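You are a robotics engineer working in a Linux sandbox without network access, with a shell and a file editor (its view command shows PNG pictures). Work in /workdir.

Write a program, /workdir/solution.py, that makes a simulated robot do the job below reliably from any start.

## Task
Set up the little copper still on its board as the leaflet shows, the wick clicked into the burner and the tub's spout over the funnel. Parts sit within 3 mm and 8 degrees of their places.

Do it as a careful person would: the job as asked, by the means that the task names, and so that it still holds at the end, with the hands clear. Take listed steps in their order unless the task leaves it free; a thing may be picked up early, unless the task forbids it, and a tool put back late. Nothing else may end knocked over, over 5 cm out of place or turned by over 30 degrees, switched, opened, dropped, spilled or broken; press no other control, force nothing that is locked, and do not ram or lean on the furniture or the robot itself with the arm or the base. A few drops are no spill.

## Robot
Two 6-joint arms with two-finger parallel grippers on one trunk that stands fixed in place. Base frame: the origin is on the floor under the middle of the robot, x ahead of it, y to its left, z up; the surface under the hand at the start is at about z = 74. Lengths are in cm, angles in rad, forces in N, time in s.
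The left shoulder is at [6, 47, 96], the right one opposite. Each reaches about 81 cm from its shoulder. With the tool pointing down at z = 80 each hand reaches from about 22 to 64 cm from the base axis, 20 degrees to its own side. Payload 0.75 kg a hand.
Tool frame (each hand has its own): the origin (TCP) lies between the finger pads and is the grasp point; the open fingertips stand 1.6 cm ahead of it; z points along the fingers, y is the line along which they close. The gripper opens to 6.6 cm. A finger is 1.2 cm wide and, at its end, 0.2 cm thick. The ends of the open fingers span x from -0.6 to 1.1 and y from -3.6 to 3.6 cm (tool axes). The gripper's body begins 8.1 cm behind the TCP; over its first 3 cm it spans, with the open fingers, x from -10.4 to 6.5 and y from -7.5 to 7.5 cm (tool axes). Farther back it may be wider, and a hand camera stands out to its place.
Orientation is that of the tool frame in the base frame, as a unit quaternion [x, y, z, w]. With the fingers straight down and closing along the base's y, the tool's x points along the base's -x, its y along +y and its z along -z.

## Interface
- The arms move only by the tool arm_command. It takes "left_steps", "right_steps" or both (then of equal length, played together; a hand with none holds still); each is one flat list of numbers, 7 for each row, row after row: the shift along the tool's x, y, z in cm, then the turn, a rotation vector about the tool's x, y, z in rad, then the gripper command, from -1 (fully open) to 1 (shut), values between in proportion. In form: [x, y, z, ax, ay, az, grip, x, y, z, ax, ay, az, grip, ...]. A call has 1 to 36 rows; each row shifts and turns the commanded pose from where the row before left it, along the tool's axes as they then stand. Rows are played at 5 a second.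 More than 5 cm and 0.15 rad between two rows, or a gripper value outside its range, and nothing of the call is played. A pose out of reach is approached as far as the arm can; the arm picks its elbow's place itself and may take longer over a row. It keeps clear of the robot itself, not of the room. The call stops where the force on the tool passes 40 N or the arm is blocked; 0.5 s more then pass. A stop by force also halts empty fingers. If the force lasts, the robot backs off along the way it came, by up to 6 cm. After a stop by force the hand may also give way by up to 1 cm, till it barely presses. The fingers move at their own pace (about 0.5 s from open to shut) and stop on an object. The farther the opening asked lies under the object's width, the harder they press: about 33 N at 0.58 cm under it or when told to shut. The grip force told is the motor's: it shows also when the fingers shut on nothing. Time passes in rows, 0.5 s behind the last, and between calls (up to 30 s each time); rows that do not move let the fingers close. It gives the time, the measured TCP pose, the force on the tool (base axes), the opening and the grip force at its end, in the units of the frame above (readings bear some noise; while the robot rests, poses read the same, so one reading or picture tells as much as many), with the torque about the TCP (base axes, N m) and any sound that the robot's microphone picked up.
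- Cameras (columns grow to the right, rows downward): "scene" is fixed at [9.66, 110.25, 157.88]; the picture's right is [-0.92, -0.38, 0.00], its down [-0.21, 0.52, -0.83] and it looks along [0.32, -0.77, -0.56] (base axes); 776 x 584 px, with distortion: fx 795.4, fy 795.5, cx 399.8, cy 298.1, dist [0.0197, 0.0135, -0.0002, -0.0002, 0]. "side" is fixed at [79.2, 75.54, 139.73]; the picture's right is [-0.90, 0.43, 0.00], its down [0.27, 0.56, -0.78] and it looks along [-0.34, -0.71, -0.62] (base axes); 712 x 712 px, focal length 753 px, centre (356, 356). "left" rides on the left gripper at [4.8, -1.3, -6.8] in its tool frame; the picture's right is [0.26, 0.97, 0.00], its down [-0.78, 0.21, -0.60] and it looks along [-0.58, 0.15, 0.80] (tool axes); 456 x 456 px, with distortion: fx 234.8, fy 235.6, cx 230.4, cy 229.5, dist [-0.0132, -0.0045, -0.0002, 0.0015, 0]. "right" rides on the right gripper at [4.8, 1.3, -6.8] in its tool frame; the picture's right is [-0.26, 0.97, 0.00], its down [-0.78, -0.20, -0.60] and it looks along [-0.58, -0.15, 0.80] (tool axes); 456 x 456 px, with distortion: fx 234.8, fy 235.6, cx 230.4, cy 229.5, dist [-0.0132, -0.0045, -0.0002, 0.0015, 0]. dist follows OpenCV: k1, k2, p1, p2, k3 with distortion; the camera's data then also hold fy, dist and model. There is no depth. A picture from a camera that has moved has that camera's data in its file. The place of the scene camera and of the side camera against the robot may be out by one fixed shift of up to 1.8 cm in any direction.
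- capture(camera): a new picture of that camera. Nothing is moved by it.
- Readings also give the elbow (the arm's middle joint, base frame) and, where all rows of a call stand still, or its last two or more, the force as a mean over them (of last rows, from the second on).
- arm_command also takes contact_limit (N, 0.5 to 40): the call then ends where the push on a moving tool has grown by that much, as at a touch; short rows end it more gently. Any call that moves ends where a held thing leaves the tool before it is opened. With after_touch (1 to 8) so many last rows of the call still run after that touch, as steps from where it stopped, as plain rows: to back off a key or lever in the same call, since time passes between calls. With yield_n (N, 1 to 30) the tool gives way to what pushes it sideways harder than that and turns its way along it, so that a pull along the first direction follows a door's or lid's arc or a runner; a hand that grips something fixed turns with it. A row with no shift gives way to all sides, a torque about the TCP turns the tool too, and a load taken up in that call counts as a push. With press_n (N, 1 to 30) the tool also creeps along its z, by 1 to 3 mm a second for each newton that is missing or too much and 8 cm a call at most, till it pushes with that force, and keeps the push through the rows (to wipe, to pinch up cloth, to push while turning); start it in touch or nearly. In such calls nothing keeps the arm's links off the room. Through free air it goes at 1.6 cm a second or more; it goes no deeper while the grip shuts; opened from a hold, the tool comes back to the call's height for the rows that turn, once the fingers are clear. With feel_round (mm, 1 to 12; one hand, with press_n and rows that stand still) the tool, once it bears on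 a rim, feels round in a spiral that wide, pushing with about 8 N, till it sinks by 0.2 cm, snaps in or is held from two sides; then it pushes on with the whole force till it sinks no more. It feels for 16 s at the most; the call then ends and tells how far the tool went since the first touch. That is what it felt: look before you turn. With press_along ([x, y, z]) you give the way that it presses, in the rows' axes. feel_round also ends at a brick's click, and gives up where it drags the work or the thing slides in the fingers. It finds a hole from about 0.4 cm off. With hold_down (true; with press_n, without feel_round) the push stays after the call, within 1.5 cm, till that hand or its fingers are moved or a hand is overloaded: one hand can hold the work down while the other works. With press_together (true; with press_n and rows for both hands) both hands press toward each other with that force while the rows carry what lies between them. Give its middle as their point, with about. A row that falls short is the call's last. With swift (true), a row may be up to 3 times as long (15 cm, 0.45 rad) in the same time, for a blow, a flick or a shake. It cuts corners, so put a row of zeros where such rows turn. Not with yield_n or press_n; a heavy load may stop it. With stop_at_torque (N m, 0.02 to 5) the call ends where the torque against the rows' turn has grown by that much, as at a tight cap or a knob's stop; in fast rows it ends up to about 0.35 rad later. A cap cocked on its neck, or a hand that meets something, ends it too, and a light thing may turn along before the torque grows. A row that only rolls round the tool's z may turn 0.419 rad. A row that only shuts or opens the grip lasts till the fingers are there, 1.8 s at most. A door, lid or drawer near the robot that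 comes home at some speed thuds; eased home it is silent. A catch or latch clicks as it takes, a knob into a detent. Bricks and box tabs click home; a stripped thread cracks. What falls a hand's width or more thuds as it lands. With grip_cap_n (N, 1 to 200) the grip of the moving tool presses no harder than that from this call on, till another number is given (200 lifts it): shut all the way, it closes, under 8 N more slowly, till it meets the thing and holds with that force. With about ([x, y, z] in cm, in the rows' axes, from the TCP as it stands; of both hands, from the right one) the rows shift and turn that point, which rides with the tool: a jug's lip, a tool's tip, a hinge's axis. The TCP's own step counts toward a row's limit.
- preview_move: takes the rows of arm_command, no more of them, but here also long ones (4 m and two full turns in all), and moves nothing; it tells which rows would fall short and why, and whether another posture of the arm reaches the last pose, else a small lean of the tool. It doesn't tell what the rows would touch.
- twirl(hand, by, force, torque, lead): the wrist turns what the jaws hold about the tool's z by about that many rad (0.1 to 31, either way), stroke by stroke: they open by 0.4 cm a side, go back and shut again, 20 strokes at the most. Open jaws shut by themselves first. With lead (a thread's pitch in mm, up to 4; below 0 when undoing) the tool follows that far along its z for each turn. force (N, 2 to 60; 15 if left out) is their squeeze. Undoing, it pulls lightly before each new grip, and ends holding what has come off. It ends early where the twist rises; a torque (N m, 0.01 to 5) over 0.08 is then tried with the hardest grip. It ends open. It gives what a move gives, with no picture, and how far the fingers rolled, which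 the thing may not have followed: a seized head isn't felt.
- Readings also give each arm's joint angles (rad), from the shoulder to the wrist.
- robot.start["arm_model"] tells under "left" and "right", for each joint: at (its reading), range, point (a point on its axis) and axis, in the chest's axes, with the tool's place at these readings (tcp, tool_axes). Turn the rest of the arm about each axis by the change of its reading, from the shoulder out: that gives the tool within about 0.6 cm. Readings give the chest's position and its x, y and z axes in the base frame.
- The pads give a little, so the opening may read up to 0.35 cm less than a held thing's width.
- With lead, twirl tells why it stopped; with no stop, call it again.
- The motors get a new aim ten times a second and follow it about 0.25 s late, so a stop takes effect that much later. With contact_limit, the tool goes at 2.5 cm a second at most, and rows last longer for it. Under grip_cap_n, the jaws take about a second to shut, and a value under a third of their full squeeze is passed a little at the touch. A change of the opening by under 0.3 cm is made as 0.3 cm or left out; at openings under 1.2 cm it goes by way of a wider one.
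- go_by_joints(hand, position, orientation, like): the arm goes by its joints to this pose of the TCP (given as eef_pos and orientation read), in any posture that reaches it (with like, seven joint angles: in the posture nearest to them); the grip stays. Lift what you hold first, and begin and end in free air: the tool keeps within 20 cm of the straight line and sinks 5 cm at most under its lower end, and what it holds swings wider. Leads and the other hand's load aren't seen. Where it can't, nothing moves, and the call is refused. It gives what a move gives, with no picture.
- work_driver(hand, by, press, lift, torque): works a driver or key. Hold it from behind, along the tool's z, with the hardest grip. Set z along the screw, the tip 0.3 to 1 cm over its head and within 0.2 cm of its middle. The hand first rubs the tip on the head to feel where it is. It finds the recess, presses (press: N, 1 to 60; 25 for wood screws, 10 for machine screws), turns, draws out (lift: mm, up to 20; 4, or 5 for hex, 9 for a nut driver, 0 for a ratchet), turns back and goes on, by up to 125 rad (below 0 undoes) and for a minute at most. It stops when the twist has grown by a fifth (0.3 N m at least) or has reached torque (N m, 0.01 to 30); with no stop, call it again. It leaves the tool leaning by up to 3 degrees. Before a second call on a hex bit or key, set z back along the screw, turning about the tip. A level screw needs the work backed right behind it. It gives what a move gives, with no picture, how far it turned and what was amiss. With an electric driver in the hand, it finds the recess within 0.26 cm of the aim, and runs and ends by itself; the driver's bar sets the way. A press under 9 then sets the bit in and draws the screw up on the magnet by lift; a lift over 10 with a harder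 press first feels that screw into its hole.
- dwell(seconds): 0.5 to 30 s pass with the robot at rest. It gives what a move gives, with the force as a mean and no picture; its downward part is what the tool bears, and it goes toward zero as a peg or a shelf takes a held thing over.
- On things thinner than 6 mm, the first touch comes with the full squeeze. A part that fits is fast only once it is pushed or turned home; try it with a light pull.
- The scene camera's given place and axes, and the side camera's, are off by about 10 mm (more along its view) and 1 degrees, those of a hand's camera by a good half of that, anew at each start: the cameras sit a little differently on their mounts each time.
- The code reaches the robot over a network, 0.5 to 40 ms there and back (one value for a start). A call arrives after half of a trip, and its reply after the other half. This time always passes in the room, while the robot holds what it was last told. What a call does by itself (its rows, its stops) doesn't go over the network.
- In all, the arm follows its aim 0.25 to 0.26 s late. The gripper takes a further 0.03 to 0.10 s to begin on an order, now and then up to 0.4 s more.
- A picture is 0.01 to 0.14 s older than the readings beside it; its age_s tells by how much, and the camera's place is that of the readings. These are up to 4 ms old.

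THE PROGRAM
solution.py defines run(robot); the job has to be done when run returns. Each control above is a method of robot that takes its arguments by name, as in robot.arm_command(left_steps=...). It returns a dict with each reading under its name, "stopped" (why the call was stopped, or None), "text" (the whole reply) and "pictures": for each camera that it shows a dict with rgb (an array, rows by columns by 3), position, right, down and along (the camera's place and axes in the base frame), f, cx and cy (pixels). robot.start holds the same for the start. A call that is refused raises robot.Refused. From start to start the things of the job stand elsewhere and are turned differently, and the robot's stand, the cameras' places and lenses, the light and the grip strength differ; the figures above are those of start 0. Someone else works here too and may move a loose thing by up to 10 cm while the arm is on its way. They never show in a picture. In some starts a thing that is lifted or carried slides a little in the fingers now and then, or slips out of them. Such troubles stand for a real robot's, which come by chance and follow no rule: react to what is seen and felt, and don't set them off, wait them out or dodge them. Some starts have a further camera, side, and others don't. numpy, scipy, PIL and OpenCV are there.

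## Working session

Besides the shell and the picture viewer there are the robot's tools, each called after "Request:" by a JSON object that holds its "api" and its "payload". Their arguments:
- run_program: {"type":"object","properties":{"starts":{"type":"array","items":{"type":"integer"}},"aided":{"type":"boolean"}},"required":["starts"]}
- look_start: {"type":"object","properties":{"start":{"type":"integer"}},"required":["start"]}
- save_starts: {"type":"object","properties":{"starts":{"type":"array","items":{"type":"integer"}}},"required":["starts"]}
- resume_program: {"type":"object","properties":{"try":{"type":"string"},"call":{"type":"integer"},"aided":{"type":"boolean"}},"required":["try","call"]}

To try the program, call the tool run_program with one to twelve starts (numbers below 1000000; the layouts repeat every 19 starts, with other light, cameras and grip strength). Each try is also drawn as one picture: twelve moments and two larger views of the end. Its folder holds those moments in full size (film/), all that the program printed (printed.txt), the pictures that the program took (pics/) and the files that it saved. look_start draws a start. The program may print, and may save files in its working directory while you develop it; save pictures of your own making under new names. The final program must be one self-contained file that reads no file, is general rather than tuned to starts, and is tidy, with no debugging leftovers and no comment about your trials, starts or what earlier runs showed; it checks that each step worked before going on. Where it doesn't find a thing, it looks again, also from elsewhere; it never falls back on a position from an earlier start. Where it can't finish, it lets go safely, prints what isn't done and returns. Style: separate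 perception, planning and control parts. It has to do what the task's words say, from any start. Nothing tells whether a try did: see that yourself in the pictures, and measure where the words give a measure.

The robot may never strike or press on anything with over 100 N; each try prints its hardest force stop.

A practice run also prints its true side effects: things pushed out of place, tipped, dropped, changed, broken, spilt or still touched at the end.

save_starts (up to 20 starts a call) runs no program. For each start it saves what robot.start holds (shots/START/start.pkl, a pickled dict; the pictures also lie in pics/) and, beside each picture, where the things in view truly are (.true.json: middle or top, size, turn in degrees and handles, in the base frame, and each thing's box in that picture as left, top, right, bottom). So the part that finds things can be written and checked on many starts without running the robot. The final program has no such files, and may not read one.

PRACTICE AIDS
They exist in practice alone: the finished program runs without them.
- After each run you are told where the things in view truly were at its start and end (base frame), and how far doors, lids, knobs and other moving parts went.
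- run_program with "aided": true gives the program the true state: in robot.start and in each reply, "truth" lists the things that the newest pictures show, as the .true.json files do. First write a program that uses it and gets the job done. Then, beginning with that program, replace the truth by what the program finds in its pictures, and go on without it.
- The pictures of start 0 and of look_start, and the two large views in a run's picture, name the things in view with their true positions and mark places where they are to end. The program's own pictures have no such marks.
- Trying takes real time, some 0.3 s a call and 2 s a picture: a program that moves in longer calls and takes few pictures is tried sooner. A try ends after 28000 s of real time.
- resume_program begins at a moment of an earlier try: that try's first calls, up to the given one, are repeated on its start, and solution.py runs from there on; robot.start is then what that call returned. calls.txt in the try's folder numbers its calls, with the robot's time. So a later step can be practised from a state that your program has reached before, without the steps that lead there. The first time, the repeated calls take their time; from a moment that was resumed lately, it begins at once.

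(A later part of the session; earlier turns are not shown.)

```bash
cd /workdir && cat src/l_skills.py src/m_job.py
```

```text
# =====================================================================================
# Control: taking a part, setting it down and pressing the wick home
# =====================================================================================


class Handler:
    """The hands' skills; each looks whether it has worked, and raises Trouble if not."""

    SETTLED = (0.07, 0.07, 0.02, 0.004, 0.004, 0.03)
    ON_TABLE = (0.3, 0.3, 0.02, 0.004, 0.004, 0.05)
    HIGH = 0.25
    # The soft arms drift a little toward the robot's middle as they go down.
    DRIFT = {"left": (0, -0.03, 0), "right": (0, 0.03, 0)}
    # Offsets to try after a miss: along the hand camera's sight, which it judges worst, and across it.
    RETRIES = [(0, 0), (0.15, 0), (-0.15, 0), (0, 0.1), (0, -0.1), (0.3, 0), (-0.3, 0)]

    def __init__(self, rig):
        self.rig, self.belief, self.holds = rig, rig.belief, {}

    def inch(self, side, step, tip=(0, 0, 0), tolerance=0.045):
        with self.rig.moving(side) as arm:
            arm.inch(step, tip, tolerance)

    def slide(self, side, shift):
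        with self.rig.moving(side) as arm:
            arm.slide(shift)

    def draw_back(self, side, way=UP):
        self.rig.glide(side, shifted(self.belief.pose(side), HOVER * way), 0.12)

    def set_opening(self, side, opening, force=200.0):
        with self.rig.moving(side) as arm:
            arm.set_opening(opening, force)
        self.belief.loosen((side, "slack"), Belief.SLACK)

    def confirm(self, sides, name, must_show=True):
        """Looks whether a thing, and what it rests on, are where they are believed to be."""
        scores = self.rig.look(sides, [name, self.belief.root(name)])
        shown = [scores[link] for link in self.belief.chain(name) if link in scores]
        if max(shown, default=not must_show) < SURE:
            self.rig.doubted.add(self.belief.root(name))
        if self.belief.root(name) in self.rig.doubted or scores.get(name, 1) < 0.5:
            raise Trouble(f"the {name} is not where it was believed to be")

    def approach(self, column):
        """Brings the open fingers to about a centimetre over their hold, looking all the way."""
        rig, belief, side, site = self.rig, self.belief, column.side, column.site
        rig.travel(side, column.postures(belief), site.hold.approach_opening)
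        for height in ((site.rise + HOVER) / 2, HOVER):
            self.confirm([side], site.name, must_show=False)
            if np.linalg.norm(belief.pose(site.name)[:3, 3] - site.place[:3, 3]) > 1.5:
                raise Trouble(f"the {site.name} has moved")
            rig.glide(side, site.before(column.tool_now(belief), height))
        self.confirm([side], site.name)
        for attempt in range(3):
            step = difference(site.before(column.tool_now(belief), 1.2 - 0.2 * attempt), belief.pose(side))
            if attempt == 0 or np.linalg.norm(step[:2]) > 0.1:
                self.inch(side, step * np.repeat([1, attempt == 0], 3), tolerance=0.08)
                self.confirm([side], site.name)

    def close_on(self, column):
        """Goes down a column and shuts the fingers at its foot."""
        belief, side, name = self.belief, column.side, column.site.name
        if not upright(belief.pose(name)):
            jolt(belief, name, 0.2)
        self.approach(column)
        for _ in range(3):
            gap = (belief.pose(side) - column.tool_now(belief))[:3, 3] @ column.site.way
            if gap > 0.08:
                self.slide(side, -gap * column.site.way)
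                self.rig.look([side], [name])
        self.set_opening(side, 0, column.site.hold.force)

    def drag(self, column, seat):
        """Pinches a part and draws it over the table; where it has got to is looked for afterwards."""
        rig, belief, side, name = self.rig, self.belief, column.side, column.site.name
        self.close_on(column)
        rig.doubted.add(name)
        start, shift = belief.pose(side), (seat.place - belief.pose(name))[:3, 3] * (1, 1, 0)
        for offset in (0.3 * UP, shift + 0.3 * UP, shift):
            rig.glide(side, shifted(start, offset), 0.12)
        belief.add_thing(name, seat.place, np.ones(6))
        self.set_opening(side, OPEN)
        self.draw_back(side)

    def pick(self, column):
        """Grips a part at the foot of a column and lifts it."""
        rig, belief, side, name, hold = self.rig, self.belief, column.side, column.site.name, column.site.hold
        self.close_on(column)
        if not -hold.play < rig.arms[side].width - hold.width < 0.3:
            self.set_opening(side, hold.approach_opening)
            rig.doubted.add(name)
            raise Trouble(f"the fingers did not close on the {name} as they should")
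        self.holds[side] = hold
        belief.hand_over(name, side)
        jolt(belief, name, 0.1)
        self.draw_back(side)
        self.check_hold(name, [side], 0.1)
        rig.rise(side, column.site.rise - HOVER)

    def press_wick(self):
        """Pushes on the wick's collar with the fingertips; tells whether it clicked."""
        column = plan_press(self.belief)
        self.approach(column)
        self.set_opening(column.side, WICK_ASTRIDE.width)
        with self.rig.moving(column.side) as arm:
            clicked = arm.press_until_click()
        self.belief.loosen((column.side, "slack"), Belief.SLACK)
        for name in self.belief.chain("wick"):
            jolt(self.belief, name, 0.05)
        return clicked

    def check_hold(self, name, sides, size):
        """Measures how a part lies in the hand, where it may have slid by about size."""
        belief, side = self.belief, self.belief.parent[name]
        hold, width = self.holds[side], self.rig.arms[side].width
        for size in (size, 0.25) if width > hold.width - hold.play - 0.15 else ():
            jolt(belief, name, size)
            scores = self.rig.look(sides, [name])
            pads = apply(inverse(belief.value[name]), grid([0.19], (-width / 2 - 0.08, width / 2 + 0.08), [1.3]))
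            seen = scores.get(name, 0) >= SURE and (name != "tub" or scores.get("spout", 1) > 0.6)
            if seen and distance_to(SHAPES[name], pads).max() < 0.4:
                return
        raise Trouble(f"the {name} has slipped")

    def recover(self, side):
        """Lifts a hand clear after a trouble; a part that it no longer holds properly is given up."""
        rig, name = self.rig, self.rig.held(side)
        if name:
            try:
                self.check_hold(name, [side], 0.25)
            except Trouble:
                self.give_up(name)
        if not rig.held(side) and rig.arms[side].grip == 1:
            self.set_opening(side, rig.arms[side].width + 1.2)
        rig.rise(side)

    def give_up(self, name):
        """Lowers a part that may still be in the fingers onto a free place by touch, and counts it as lost."""
        rig, belief, side = self.rig, self.belief, self.belief.parent[name]
        hold = self.holds[side]
        if rig.arms[side].width > (hold.wall / 3 or min(hold.radius - 0.3, hold.width - hold.play)):
            with suppress(Trouble):
                column = plan_drop(belief, name, hold, plan_refuge(belief, name, hold, blind=True))
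                rig.travel(side, column.postures(belief))
                rig.glide(side, shifted(column.tool, 3 * UP))
            gap = apply(belief.pose(name), part_points(name))[:, 2].min() - TABLE
            with suppress(Trouble), rig.moving(side) as arm:
                arm.slide(-(gap + 0.3) * UP, contact_limit=8)
        belief.add_thing(name, belief.pose(name), np.ones(6))
        rig.doubted.add(name)

    def place(self, name, seat):
        """Brings a held part to a seat, watched by both cameras, and lets it go there."""
        rig, belief, side = self.rig, self.belief, self.belief.parent[name]
        column = plan_watched_drop(belief, name, self.holds[side], seat)
        rig.travel(side, column.postures(belief))
        sides = [side]
        if seat.base:
            if rig.take_view(other_side(side), **watch_wishes(belief, column, seat)):
                sides.insert(0, other_side(side))
            self.confirm(sides, seat.base)
        self.check_hold(name, sides, 0.1)
        pull = pull_to_plan(belief, name) if seat is SEATS[name] else np.zeros(3)
        for bias in (pull, *np.array(self.RETRIES) @ (column.sight, np.cross(UP, column.sight))):
            if self.insert(name, seat, sides, bias - self.DRIFT[side]):
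                return self.release(name, seat, sides, column.site)
        raise Trouble(f"the {name} does not go into its place")

    def lacking(self, name, seat, goal):
        """The shift that would bring a held part to an offset from its seat."""
        return seat_error(self.belief, name, seat)[:3] + goal

    def steer(self, name, seat, sides, goal, turn=False):
        """Brings a held part to an offset from its seat, through free air, and looks."""
        belief, side = self.belief, self.belief.parent[name]
        step = seat_error(belief, name, seat) + np.r_[goal, 0, 0, 0]
        step[3:] *= turn and np.linalg.norm(step[3:]) > (0.008 if name == "pipe" else 0.015)
        tool = nudged(belief.pose(name), step) @ inverse(belief.value[name])
        if goal[2] > seat.depth + 2:
            self.rig.glide(side, tool)
        else:
            move = difference(tool, belief.pose(side)) * np.repeat([1, step[3:].any()], 3)
            self.inch(side, move, belief.value[name][:3, 3], 0.1 if turn else 0.045)
        jolt(belief, name, 0.02)
        self.rig.look(sides, [name])

    def lower(self, name, seat, sides, goal, caught=False):
        """Lowers a held part toward an offset from its seat, where it may touch, and looks.

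        A part that has caught on a rim is led a little past the middle, to make up for the joints' friction.
        """
        belief, side = self.belief, self.belief.parent[name]
        shift = self.lacking(name, seat, goal)
        if caught:
            shift = np.r_[shift[:2] + min(np.linalg.norm(shift[:2]), 0.08) * unit(shift[:2]), 0.6 * shift[2]]
        self.slide(side, shift if caught or np.linalg.norm(shift[:2]) > 0.12 else shift * UP)
        jolt(belief, name, 0.06)
        belief.loosen((side, "slack"), 0.5 * Belief.SLACK)
        for support in belief.chain(seat.base):
            jolt(belief, support, 0.02)
        self.rig.look(sides, [name])

    def insert(self, name, seat, sides, bias):
        """Lines a part up over its seat and lowers it; tells whether it went in."""
        self.steer(name, seat, sides, bias + (seat.depth + HOVER) * UP, turn=True)
        self.steer(name, seat, sides, bias + (seat.depth + 1.3) * UP, turn=True)
        for tolerance in (0.055, 0.06, 0.065, 0.07, 0.08):
            gap = -self.lacking(name, seat, 0)[2] - seat.depth
            self.steer(name, seat, sides, bias + (seat.depth + (min(gap, 0.8) if gap > 0.45 else 0.8)) * UP)
            if np.linalg.norm(self.lacking(name, seat, bias)[:2]) < (tolerance if seat.base else 0.3):
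                break
        if seat.base is None:
            return self.touch_down(name, seat, sides)
        end = seat.early or -0.15
        for height in [*np.arange(seat.depth - 0.5, end + 0.4, -1.5), end]:
            slack = 0.8 if end < height < seat.depth - 1 else self.HIGH
            for attempt in range(3):
                self.lower(name, seat, sides, bias + height * UP, caught=attempt > 0)
                if -self.lacking(name, seat, 0)[2] < max(height, 0) + slack:
                    break
            else:
                return False
        return True

    def touch_down(self, name, seat, sides):
        """Lowers a part onto the table until it sinks no more."""
        self.lower(name, seat, sides, -0.15 * UP)
        for _ in range(5):
            height = -self.lacking(name, seat, 0)[2]
            self.lower(name, seat, sides, (height - 0.35) * UP)
            if height + self.lacking(name, seat, 0)[2] < 0.12:
                return height < 0.8
        return False

    def release(self, name, seat, sides, site):
        """Opens the fingers, takes the hand away and looks whether the part stays."""
        belief, side = self.belief, self.belief.parent[name]
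        belief.hand_over(name, seat.base)
        self.set_opening(side, self.holds[side].release_opening)
        belief.shake(name, (0.1, 0.1, 0.1 + seat.early / 2, 0.025, 0.025, 0.025))
        self.rig.look(sides, [name])
        self.draw_back(side, site.way)
        jolt(belief, name, 0.05)
        self.confirm(sides, name)
        self.rig.rise(side, site.rise - HOVER)
        self.settle(name, seat)

    def settle(self, name, seat):
        """Checks that a part sits on its seat, and tells the belief that it rests there."""
        belief, error = self.belief, seat_error(self.belief, name, seat) * (0, 0, not seat.early, 1, 1, 0)
        if not (sits_on(belief, name, seat) if seat.base else np.linalg.norm(error * (1, 1, 1, 3, 3, 3)) < 0.8):
            belief.hand_over(name, None)
            if seat.base is None:
                self.rig.doubted.add(name)
            raise Trouble(f"the {name} does not sit in its place")
        spread = self.SETTLED if seat.base else self.ON_TABLE
        belief.add_thing(name, nudged(belief.pose(name), error), spread, seat.base)

# =====================================================================================
# The job
# =====================================================================================

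SEARCH_ORDER = [(name,) for name in ("board", "holder", "leaflet", "boiler", "tub", "trivet", "pillar", "coil",
                                     "helmet", "burner", "flask")] + [ALIKE, ("wick",)]


def worked(action, *arguments):
    """Tells whether an action went well. No fault may end the program, since a hand may still hold a part."""
    try:
        action(*arguments)
    except Exception as fault:
        print("A step did not work:", fault)
        return False
    return True


class Job:
    """Seats the parts in the leaflet's order; todo lists those that are still to come."""

    MOST_STEPS, MOST_TROUBLES = 80, 16

    def __init__(self, robot):
        self.rig = Rig(robot)
        self.belief, self.handler = self.rig.belief, Handler(self.rig)
        self.todo, self.stocked, self.silent_presses = list(SEATS), False, 0

    def take_stock(self):
        """Finds everything from above; the wick is so small that it gets a closer look afterwards."""
        self.belief.add_thing("holder", pose())
        self.belief.add_thing("pipe", IN_HOLDER["pipe"], (0.08, 0.08, 0.05, 0.015, 0.01, 0.01), "holder")
        pictures = self.rig.survey(self.rig.new_survey())
        for side in SIDES:
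            if calibrate(self.belief, [picture for picture in pictures if picture.side == side]) < 0.8:
                raise Trouble(f"the {side} camera does not show its fingers clearly")
        for names in SEARCH_ORDER:
            self.rig.doubted.update(self.rig.search(pictures, names))
        self.rig.doubted.add("wick")
        self.belief.table_edges = find_table(self.belief, pictures)
        self.stocked = True

    def review(self):
        """Takes a closer look at the part last done, and at the next one's base, if they look wrong."""
        done = [name for name in SEATS if name not in self.todo and name != "wick"]
        for name in done:
            if name in self.rig.doubted and name in (done[-1], SEATS[self.todo[0]].base):
                if self.rig.still_there(name) and sits_on(self.belief, name, SEATS[name]):
                    self.rig.doubted.discard(name)
                else:
                    self.belief.hand_over(name, None)
                    self.rig.doubted.add(name)
                    self.todo.insert(0, name)

    def step(self):
        """Does the next thing that is due, whatever has happened before."""
        rig, belief, handler = self.rig, self.belief, self.handler
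        for side in SIDES:
            handler.recover(side)
        lost = rig.find_lost(("board", "holder", "leaflet"))
        self.review()
        lost += rig.find_lost(self.todo)
        name = self.todo[0]
        for side in SIDES:
            if rig.held(side):
                return handler.place(name, SEATS[name]) if lost and rig.held(side) == name else self.put_down(side)
        if sits_on(belief, name, SEATS[name]):
            handler.settle(name, SEATS[name])
            if name == "wick":
                self.click_wick()
            self.todo.remove(name)
        else:
            try:
                move = plan_move(belief, self.todo)
            except Trouble:
                rig.doubted.add(name)
                raise
            failed = belief.failed_grips.get(move.name, ())
            belief.failed_grips[move.name] = (*failed, move.column.tool)
            if move.dragged:
                return handler.drag(move.column, move.seat)
            handler.pick(move.column)
            handler.place(move.name, move.seat)
            belief.failed_grips[move.name] = failed

    def put_down(self, side):
        """Sets a held part down on a free place; failing that, it is lowered by touch."""
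        name = self.rig.held(side)
        try:
            self.handler.place(name, plan_refuge(self.belief, name, self.handler.holds[side]))
        except Trouble:
            if self.rig.held(side):
                self.handler.give_up(name)
            raise

    def click_wick(self):
        if not self.handler.press_wick():
            self.silent_presses += 1
            if self.silent_presses < 3:
                raise Trouble("the wick has not clicked")
            print("Not sure: the wick was pressed hard, but no click was heard")

    def inspect(self):
        """Looks the finished still over from both ends."""
        watched, right = ["boiler", "helmet", "flask", "funnel", "tub", "pipe", "thermometer"], {}
        for target in ("thermometer", "funnel"):
            for side in islice(self.rig.vantages(target, 26), 1):
                for name, score in self.rig.look([side], watched).items():
                    in_place = score >= 0.5 and (name not in SEATS or sits_on(self.belief, name, SEATS[name]))
                    right[name] = in_place or right.get(name, False)
        for name in watched + ["spout"]:
            if not right.get(name, True):
                print(f"Not sure: the {name} does not seem to be in its place any more")

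    def clear_hands(self):
        """Sets down what the hands still hold, and takes them away."""
        for side in SIDES:
            if self.rig.held(side):
                worked(self.put_down, side)
            worked(self.handler.recover, side)
        for side in SIDES * 2:
            worked(self.rig.park, side)

    def run(self):
        troubles = 0
        for _ in range(self.MOST_STEPS):
            if not self.todo or troubles > self.MOST_TROUBLES:
                break
            troubles += not worked(self.step if self.stocked else self.take_stock)
        if not self.todo:
            worked(self.inspect)
        self.clear_hands()
        print("Not done: " + ", ".join(self.todo) if self.todo else "The still is set up.")


def run(robot):
    Job(robot).run()
```

```bash
cd /workdir && cat src/c_parts.py src/h_space.py
```

```text
# =====================================================================================
# The kit: shapes (origin under the middle, z up), how each part is held, and where it goes
# =====================================================================================

TABLE, OPEN = 74.0, 6.6
TABLE_SPAN = np.array([(29.0, -52.0), (88.0, 62.0)])

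# Clusters of redness, blueness and brightness against the table: three means, then three spreads.
PAINTS = {
    "table": [(0.01, 0.0, -0.03, 0.03, 0.02, 0.12), (0.04, 0.01, -0.2, 0.04, 0.03, 0.25)],
    "brass": [(0.49, -0.58, -0.7, 0.12, 0.15, 0.3), (0.39, -0.42, 0.06, 0.04, 0.08, 0.23)],
    "copper": [(0.55, -0.2, -0.11, 0.11, 0.09, 0.41), (0.71, -0.28, -0.19, 0.05, 0.05, 0.21),
               (0.87, -0.4, -0.82, 0.24, 0.11, 0.27)],
    "glass": [(0.02, 0.33, -0.48, 0.09, 0.13, 0.26)],
    "iron": [(0.16, 0.09, -0.73, 0.04, 0.04, 0.31)],
    "oak": [(0.4, -0.17, 0.11, 0.04, 0.04, 0.23)],
    "walnut": [(0.47, -0.02, -0.2, 0.04, 0.04, 0.16)],
    "steel": [(0.18, 0.13, 0.3, 0.04, 0.04, 0.25)],
    "white": [(0.18, 0.16, 0.75, 0.04, 0.04, 0.17)],
    "paper": [(0.31, 0.06, 0.2, 0.09, 0.05, 0.32), (0.17, 0.16, 0.77, 0.03, 0.04, 0.17)],
    "robot": [(0.19, 0.16, -0.62, 0.03, 0.03, 0.35)],
}

SHAPES = {
    "board": [block((-14.96, -6.47, 0.31), (14.96, 6.47, 1.28), "walnut"),
              ring(4.6, 4.83, 1.4, 2.1, "brass", -8), ring(2.52, 2.75, 1.4, 2.1, "brass", -8),
              ring(2.2, 2.43, 1.4, 2.1, "brass", 11.5),
              Lathe([(0, 1.4), (0.78, 1.4), (0.78, 2.74), (0.6, 3.02), (0, 3.02)], "brass", pose((4, 0, 0)))],
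    "holder": [block((-17.35, -2.6, 0), (17.35, 2.6, 0.7), "oak"),
               ring(0.62, 1.21, 0.7, 5.08, "oak", -2.95), ring(0.62, 1.21, 0.7, 2.17, "oak", 9.05),
               ring(0.38, 1.21, 0.7, 2.94, "oak", -8.95),
               ring(0.64, 1.21, 0.7, 2.12, "oak", -14.8), ring(0.64, 1.21, 0.7, 2.12, "oak", 14.8)],
    "leaflet": [block((-21, 0, 0), (21, 0.5, 29.7), "paper", pose((0, 0, 0.2), rot_about(0, -27 * DEG))),
                Convex(grid((-21, 21), (-3, -0.7), (-0.1, 0)), "table")],
    "burner": [Lathe([(0, 0), (2.32, 0), (2.32, 2.16), (1.92, 2.57), (0.75, 2.57), (0.68, 2.46), (0.68, 1.47),
                      (0, 1.47)], "brass")],
    "wick": [Lathe([(0, 0), (0.58, 0), (0.58, 0.83), (1, 0.83), (1, 1.76), (0, 1.76)], "steel"),
             Lathe([(0, 1.76), (0.29, 1.76), (0.29, 2.6), (0, 2.6)], "steel")],
    "trivet": [ring(4.02, 4.42, 0, 1.16, "iron"), ring(4.02, 4.42, 5.0, 6.09, "iron")]
    + [block((4.09, -0.78, 1.16), (4.33, 0.78, 5.0), "iron", pose(rotation=rot_z(turn * DEG)))
       for turn in (45, 135, 225, 315)],
    "boiler": [Lathe([(0, 0), (3.88, 0), (3.88, 0.55), (4.66, 0.55), (5.42, 2.47), (5.28, 4.79), (4.06, 6.53),
                      (2.66, 7.31), (2.66, 8.83), (2.41, 8.83), (2.41, 7.16), (2.07, 7.16), (2.07, 6.74), (4, 5),
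                      (4, 1), (0, 1)], "copper")],
    "sieve": [Lathe([(0, 0), (2.24, 0), (2.24, 0.12), (0.29, 0.12), (0.29, 1.91), (0.77, 1.91), (0.77, 2.88),
                     (0.61, 3.06), (0, 3.06)], "steel")],
    "helmet": [Lathe([(0, 0), (2.12, 0), (2.12, 0.87), (2.71, 0.87), (2.92, 2.89), (2.05, 4.45), (0.95, 5.32),
                      (0, 5.32)], "copper"),
               Lathe([(0.62, 5.32), (0.94, 5.32), (0.94, 6.62), (0.77, 6.62), (0.62, 6.45)], "brass")],
    "flask": [Lathe([(0, 0), (2, 0), (2, 3.58), (0.98, 4.41), (0.98, 5.6), (0.7, 5.6), (0.7, 4.41), (0, 4.41)],
                    "glass")],
    "funnel": [Lathe([(0, 0), (0.56, 0), (0.56, 1.02), (1.07, 1.02), (1.07, 1.35), (1.9, 2.15), (1.9, 3.05),
                      (1.67, 3.05), (1.67, 2.05), (0, 1.02)], "steel")],
    "pillar": [Lathe([(0, 0), (2.41, 0), (2.41, 1.3), (1.69, 1.7), (1.69, 6.5), (2.6, 7.21), (2.6, 7.8),
                      (1.4, 7.8), (1.4, 8.29), (1.2, 8.52), (0, 8.52)], "oak")],
    "tub": [Lathe([(0, 0), (3.57, 0), (3.57, 6.54), (3.64, 6.54), (3.64, 6.79), (3.57, 6.79), (3.57, 7.83),
                   (3.35, 7.83), (3.35, 1.08), (0, 1.08)], "copper"),
            Lathe([(0, 0), (0.44, 0), (0.44, 0.55), (0, 0.55)], "brass", pose((3.5, 0, 1.92), rot_y(np.pi / 2)))]
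    + tube([(4.05, 1.87), (7.26, 1.57), (7.5, 1.36), (7.5, 0.62)], 0.29, "brass"),
    "coil": [Lathe([(0, 0), (3.2, 0), (3.2, 0.26), (0, 0.26)], "copper"),
             Lathe([(2.1, 0.26), (2.89, 0.26), (2.89, 5.7), (2.1, 5.7)], "copper", rims=False),
             Lathe([(0, 6.59), (0.95, 6.59), (0.95, 8.37), (0.75, 8.37), (0.62, 8.21), (0.62, 7), (0, 7)], "brass")],
    "pipe": tube([(-6, 4.45), (-6, 6.08), (-5.87, 6.68), (-5.14, 6.97), (5.24, 5.57), (5.96, 4.76), (6, 3.81),
                  (6, 1.53)], 0.52, "copper")
    + [Lathe([(0, 6.54), (0.69, 6.54), (0.69, 9.07), (0.49, 9.07), (0.49, 7.4), (0, 7.4)], "brass", pose((-2.4, 0, 0)))]
    + [Lathe([(0, 0), (0.5, 0), (0.5, 1.22), (0.94, 1.22), (0.94, 1.55), (0, 1.55)], "brass", pose(foot))
       for foot in ((-6, 0, 2.9), (6, 0, 0))],
    "thermometer": [Lathe([(0, 0), (0.15, 0), (0.3, 0.2), (0.3, 1.68), (0.68, 1.68), (0.68, 2.36), (1.86, 2.36),
                           (1.86, 3.16), (1.76, 3.38), (0, 3.38)], "steel"),
                    Lathe([(0, 3.38), (1.6, 3.38), (1.6, 3.4), (0, 3.4)], "white", rims=False, flanks=False)],
}


@dataclass(frozen=True)
class Hold:
    """The fingers close on a band of this radius; their tips stay above height tip and reach past the contact.

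    skews lists the angles at which they may close across the band, lean is the hand's best slant,
    and play is how much narrower than the band the hold may turn out.
    """
    radius: float
    tip: float
    reach: float
    wall: float = 0.0
    x: float = 0.0
    force: float = 200.0
    lean: float = 0.4
    skews: tuple = (0,)
    play: float = 0.45

    @property
    def width(self):
        return self.wall or 2 * self.radius

    @property
    def approach_opening(self):
        return min(OPEN, self.width + (1.4 if self.wall else 2.0))

    @property
    def release_opening(self):
        return min(OPEN, self.width + 1.2)


@dataclass(frozen=True, eq=False)
class Seat:
    """A part ends at this pose on its base (None is the table), after sliding in by depth.

    It is let go at the height early over that pose.
    """
    base: str | None
    place: np.ndarray
    depth: float = 0.0
    early: float = 0.0


HOLDS = {
    "burner": Hold(2.3, 0.85, 0.55),
    "wick": Hold(1.0, 0.9, 0.35),
    "trivet": Hold(4.21, 4.9, 0.65, wall=0.38),
    "boiler": Hold(2.64, 7.4, 0.55),
    "sieve": Hold(0.74, 1.9, 0.5),
    "helmet": Hold(0.94, 5.45, 0.45),
    "flask": Hold(2.0, 2.1, 0.7, force=15.0),
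    "funnel": Hold(1.9, 1.9, 0.5),
    "pillar": Hold(2.6, 6.7, 0.6),
    "tub": Hold(3.43, 6.3, 1.0, wall=0.29, lean=0.3),
    "coil": Hold(0.92, 7.05, 0.55),
    "pipe": Hold(0.69, 7.6, 0.6, x=-2.4),
    "thermometer": Hold(1.9, 2.1, 0.5),
}
WICK_ASTRIDE = Hold(0.5, 1.87, 0.0, lean=0.1)

# Holds for small parts that lie where the proper one cannot be had.
SKEWS = tuple(np.array([0, 25, -25, 50, -50, 70, -70, 90]) * DEG)
ANYHOW = {"wick": Hold(1.15, 0.75, 0.35, skews=SKEWS, play=0.75),
          "funnel": Hold(2.2, 1.2, 0.8, force=10.0, skews=SKEWS, play=3.9),
          "thermometer": Hold(2.2, 1.4, 0.8, force=10.0, skews=SKEWS, play=3.9)}

# The hold for dragging a part by its edge, with the fingers wide open at first.
BY_THE_EDGE = Hold(OPEN / 2, 0.0, 0.0, force=12.0, lean=0.8)

# In the leaflet's order.
SEATS = {
    "burner": Seat("board", pose((-8, 0, 1.4)), 0.6),
    "wick": Seat("burner", pose((0, 0, 1.77)), 0.83, early=0.35),
    "trivet": Seat("board", pose((-8, 0, 1.4)), 0.6),
    "boiler": Seat("trivet", pose((0, 0, 5.6)), 0.6),
    "sieve": Seat("boiler", pose((0, 0, 7.43)), 1.4),
    "helmet": Seat("boiler", pose((0, 0, 8.0)), 0.8),
    "flask": Seat("board", pose((11.5, 0, 1.4)), 0.6),
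    "funnel": Seat("flask", pose((0, 0, 4.6)), 1.0),
    "pillar": Seat("board", pose((4, 0, 1.4)), 1.6),
    "tub": Seat("pillar", pose((0, 0, 7.8)), 0.7),
    "coil": Seat("tub", pose((0, 0, 1.12)), 6.68),
    "pipe": Seat("coil", pose((-6, 0, 7.21)), 1.19),
    "thermometer": Seat("pipe", pose((-2.4, 0, 7.4)), 1.7),
}

# Parts whose turn about their upright axis matters, parts that settle on their foot when they are let go aslant,
# and parts that may wait in the holder.
KEYED = ("tub", "pipe")
ROCKS_UPRIGHT = ("burner", "trivet", "boiler", "sieve", "helmet", "flask", "tub", "coil")
IN_HOLDER = {"pipe": pose((3.05, 0, 0.95)), "thermometer": pose((-8.95, 0, 1.3))}
THERMOMETER_POST = Seat("holder", IN_HOLDER["thermometer"], 1.64)

# The pipe can also wait askew, its short leg in the holder's tall post and its long leg on the table.
PIPE_ASKEW = [Seat("holder", pose((-2.95, 0, 5.1), rot_z(turn * DEG) @ rot_y(4.6 * DEG)) @ pose((6, 0, -4.12)), 1.19)
              for turn in (*range(30, 160, 15), *range(-30, -160, -15))]

# =====================================================================================
# The robot: its hands' shapes and its arms' linkage
# =====================================================================================

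SIDES = ("left", "right")
PLATFORM = [block((-30, -70, 60), (20.5, 70, 83.5), "robot")]


def finger_shape(sign):
    """One finger in the tool frame, with the gripper shut."""
    corner = {name: np.multiply(point, (1, sign, 1)) for name, point in dict(
        front=(0.69, 0, 1.6), back=(-0.31, 0, 1.6), front_out=(0.7, 0.14, 1.6), back_out=(-0.31, 0.15, 1.6),
        knee=(1.74, 0.54, -3.75), knee_out=(1.75, 2.58, -3.79), heel=(-2.66, 0.64, -5.21),
        heel_out=(-2.66, 2.54, -5.21), window=(0.05, 0.19, -0.17), window_front=(0.91, 0.55, -4.26),
        window_back=(-1.76, 0.65, -5.51)).items()}
    lines = [("front", "back"), ("back", "heel"), ("front_out", "knee_out"), ("front", "knee"),
             ("window", "window_front"), ("window", "window_back")]
    root = [(x, sign * y, z) for y in (0.75, 2.9)
            for x, z in ((1.85, -3.85), (2.9, -5.1), (2.65, -8.2), (-2.05, -8.2), (-2.75, -6.2), (-2.66, -5.21))]
    blade = [point for name, point in corner.items() if not name.startswith("window")]
    return [Convex(blade, "robot", [(corner[a], corner[b]) for a, b in lines]), Convex(root, "robot")]


def palm_shape(camera_y):
    """The rail, the camera, the box on the far side and the motor."""
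    return [block((-2.6, -7.5, -11.3), (2.6, 7.5, -8.1), "robot"),
            block((2.6, camera_y - 1.3, -10.6), (6.5, camera_y + 1.3, -8.1), "robot"),
            block((-10.6, -2.6, -15), (-2.6, 2.6, -9.5), "robot"),
            block((-3, -3.5, -22), (3, 3.5, -11.3), "robot")]


FINGERS = {sign: finger_shape(sign) for sign in (1, -1)}
PALMS = {"left": palm_shape(-1.3), "right": palm_shape(1.3)}
LIMB = [Lathe([(0, -2), (4, -2), (4, 32), (0, 32)], "robot")]


def tool_axes(bearing, pitch):
    """Fingers pointing down, then swung up by pitch toward the bearing; they close along a level line."""
    return rot_z(bearing) @ rot_y(np.pi - np.asarray(pitch))


@dataclass(frozen=True)
class Linkage:
    """One arm: the pose of its shoulder, and what is to be added to its six joints' readings."""
    sign: int
    base: np.ndarray
    offsets: np.ndarray

    UPPER, BEND, FORE, HAND = np.hypot(30, 5.955), np.arctan2(5.955, 30), 30.0, 19.98
    LOW = np.array([-1.75, -1.815, 0.55, -3.054, 0.25, -3.054])
    HIGH = np.array([1.75, 1.221, 3.0, 3.054, 2.199, 3.054])
    EASED = np.array([0, 0, 0.17, 0, 0.13, 0])

    @classmethod
    def nominal(cls, side):
        sign = -1 if side == "left" else 1
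        return cls(sign, pose((6, -47 * sign, 96)), np.zeros(6))

    def frames(self, joints):
        """For each row of joints: the six joints' frames, each after its own turn."""
        q = np.moveaxis(joints + self.offsets, -1, 0)
        waist = self.base @ pose(rotation=rot_z(self.sign * q[0]))
        upper = waist @ pose(rotation=rot_y(q[1] + self.BEND))
        fore = upper @ pose(self.UPPER * UP, rot_y(q[2] - self.BEND))
        roll = fore @ pose(self.FORE * UP, rot_z(self.sign * q[3]))
        bend = roll @ pose(rotation=rot_y(q[4]))
        return waist, upper, fore, roll, bend, bend @ pose(self.HAND * UP, rot_z(self.sign * q[5]))

    def tool(self, joints):
        return self.frames(joints)[-1]

    def twists(self, joints):
        """The tool's twist for a turn of each joint, as columns."""
        frames = np.array(self.frames(joints))
        signs = np.array([self.sign, 1, 1, self.sign, 1, self.sign])
        axes = frames[np.arange(6), :3, [2, 1, 1, 2, 1, 2]] * signs[:, None]
        return np.c_[np.cross(frames[:, :3, 3], axes), axes].T

    def solve(self, tools):
        """The joints for these tool poses; the wrist always bends the same way."""
        local = inverse(self.base) @ tools
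        wrist = local[..., :3, 3] - self.HAND * local[..., :3, 2]
        bearing, level = heading(wrist), np.hypot(wrist[..., 0], wrist[..., 1])
        cosine = (level ** 2 + wrist[..., 2] ** 2 - self.UPPER ** 2 - self.FORE ** 2) / (2 * self.UPPER * self.FORE)
        elbow = np.arccos(np.clip(cosine, -1, 1))
        upper = np.arctan2(level, wrist[..., 2]) - np.arctan2(np.sin(elbow), self.UPPER / self.FORE + np.cos(elbow))
        rest = np.swapaxes(rot_z(bearing) @ rot_y(upper + elbow), -1, -2) @ local[..., :3, :3]
        joints = np.stack([self.sign * bearing, upper - self.BEND, elbow + self.BEND,
                           self.sign * heading(rest[..., 2]), np.arccos(np.clip(rest[..., 2, 2], -1, 1)),
                           self.sign * np.arctan2(rest[..., 2, 1], -rest[..., 2, 0])], -1)
        return wrap(joints - self.offsets)

    def room(self, joints, eased=False):
        """How far the joints stay from their limits; elbow and wrist are kept from stretching out, less so if eased."""
        return np.minimum(joints - self.LOW + eased * self.EASED, self.HIGH - joints).min(-1)

# =====================================================================================
# Planning: free space and routes through it
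# =====================================================================================

CRUISE = TABLE + 10.5


def other_side(side):
    return SIDES[side == "left"]


@cache
def hand_points(side):
    """Points on a shut hand, which finger each moves with, and the room it needs: more, the farther from the tips."""
    found = []
    for sign, shape in [(0, PALMS[side]), *FINGERS.items()]:
        points = skin_of(shape, 0.3)
        points = points[np.argsort(-points[:, 2], kind="stable")]
        points = thinned(points, np.clip(0.3 + 0.17 * (1.6 - points[:, 2]), 0.3, 1.9))
        found.append(np.c_[points, np.full(len(points), sign), np.clip(0.11 * (1.6 - points[:, 2]), 0.1, 1.4)])
    table = np.vstack(found)
    return table[:, :3], table[:, 3], table[:, 4]


@cache
def part_points(name):
    return skin_of(SHAPES[name], 0.9)


def spare_room(points, pads, obstacles):
    """For each set of points: how much farther they are from the obstacles than need be, up to 2 cm."""
    flat, pads = points.reshape(-1, 3), np.tile(pads, len(points))
    spare = np.full(len(flat), 2.0)
    squares = (flat ** 2).sum(1)
    for shape, place, margin in obstacles:
        middles = np.array([apply(place @ solid.place, solid.middle) for solid in shape])
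        centre = middles[0]
        reach = (np.linalg.norm(middles - centre, axis=1) + [solid.reach for solid in shape]).max()
        close = np.flatnonzero(squares - 2 * flat @ centre + centre @ centre < (reach + margin + pads + 2) ** 2)
        for solid, middle in zip(shape, middles):
            within = solid.reach + margin + pads[close] + spare[close]
            near = close[np.linalg.norm(flat[close] - middle, axis=1) < within]
            if len(near):
                distance = solid.distance(apply(inverse(place @ solid.place), flat[near]))
                spare[near] = np.minimum(spare[near], distance - pads[near] - margin)
    return spare.reshape(len(points), -1).min(1)


class Space:
    """The room around one arm. The other arm is left out, unless its joints are listed in others."""

    ARM_MARGIN = 2.5

    def __init__(self, belief, side, others=(), skip=()):
        self.belief, self.side, self.linkage = belief, side, belief.linkage(side)
        self.load = [apply(belief.value[name], part_points(name))
                     for name in belief.things() if belief.parent[name] == side]
        self.obstacles = [(PLATFORM, pose(), 1.0)]
        self.obstacles += [(SHAPES[name], belief.pose(name), 1.5 * (name == "leaflet")) for name in belief.things()
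                           if belief.root(name) not in SIDES and name not in skip]
        self.obstacles += [body for joints in others for body in self._other_arm(joints)]

    def _other_arm(self, joints):
        other, moved = other_side(self.side), self.belief.branch()
        moved.joints[other] = joints
        return [(*body, self.ARM_MARGIN) for name, body in moved.bodies().items()
                if name[0] == other or moved.root(name) == other]

    def crowded(self, postures, other_joints):
        """Whether the other arm is in the way of any of these postures."""
        points, pads = self.points(postures, OPEN, True)
        return spare_room(points, pads, self._other_arm(other_joints)).min() < 0

    def points(self, joints, opening, loaded):
        """For each row of joints: points on the arm, and the room that each needs."""
        hand, signs, pads = hand_points(self.side)
        hand = np.vstack([hand + np.outer(signs, (0, opening / 2, 0))] + (self.load if loaded else []))
        frames = self.linkage.frames(joints)
        limb = np.outer(np.arange(0, 31, 3.0), UP)
        points = np.concatenate([apply(frames[5], hand), apply(frames[2], limb)], axis=1)
        return points, np.r_[pads, np.full(len(hand) - len(pads), 0.3), np.full(len(limb), 5.0)]

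    def lowest(self, joints, opening, loaded=True):
        return self.points(joints, opening, loaded)[0][..., 2].min(1)

    def clearance(self, joints, opening, loaded=True, floor=TABLE):
        """For each row of joints: the room to spare, up to 2 cm."""
        def spare(some):
            points, pads = self.points(some, opening, loaded)
            over_table = (points[..., 2] - np.maximum(TABLE + pads, floor)).min(1)
            return np.minimum(spare_room(points, pads, self.obstacles), over_table)

        return in_batches(spare, joints)

    def route(self, start, goal, opening, berth):
        """Waypoints from start to goal that keep above the loose things, and give the rest this berth."""
        ends = np.array([start, goal])
        end_points = self.linkage.tool(ends)[:, :3, 3]
        end_spare = np.minimum(self.clearance(ends, opening, floor=CRUISE - 2), berth) - 0.2

        def spare(joints):
            away = np.linalg.norm(self.linkage.tool(joints)[:, None, :3, 3] - end_points, axis=-1)
            wanted = np.minimum((end_spare + 0.2 * away).min(1), berth)
            return self.clearance(joints, opening, floor=CRUISE - 2) - wanted

        @cache
        def passable(a, b):
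            return spare(np.linspace(nodes[a], nodes[b], int(effort(nodes[a], nodes[b]) / 0.035) + 3)).min() > 0

        nodes = ends
        if passable(0, 1):
            return [goal]
        nodes = np.r_[ends, self._stations(start, goal, spare)]
        lengths = effort(nodes[:, None], nodes) + 0.25
        for _ in range(250):
            before = dijkstra(lengths, indices=0, return_predecessors=True)[1]
            if before[1] < 0:
                break
            chain = [1]
            while chain[0]:
                chain.insert(0, before[chain[0]])
            blocked = next((pair for pair in zip(chain, chain[1:]) if not passable(*pair)), None)
            if blocked is None:
                return list(nodes[chain[1:]])
            lengths[blocked] = np.inf
        raise NoWay(f"no free way for the {self.side} arm")

    def _stations(self, start, goal, spare):
        """Free postures beside the straight way, mostly above it and nearer to the shoulder."""
        dice = np.random.default_rng(0)
        shares = np.clip(dice.uniform(-0.3, 1.3, (400, 1)), 0, 1)
        tools = self.linkage.tool(start + shares * (goal - start))
        inward = unit((self.linkage.base[:3, 3] - tools[:, :3, 3]) * (1, 1, 0))
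        shifts = dice.uniform(0, 1, (400, 1)) * inward + np.outer(dice.uniform(-0.1, 1.2, 400), UP)
        shifts = (shifts + 0.3 * dice.normal(size=(400, 3))) * dice.uniform(3, 22, (400, 1))
        joints = self.linkage.solve(shifted(tools, shifts))
        joints = joints[self.linkage.room(joints) > 0.02][:150]
        return joints[spare(joints) > 0][:36] if len(joints) else joints


def effort(a, b):
    """A distance between postures."""
    return np.linalg.norm((a - b) * (1, 1, 0.8, 0.35, 0.4, 0.25), axis=-1)
```

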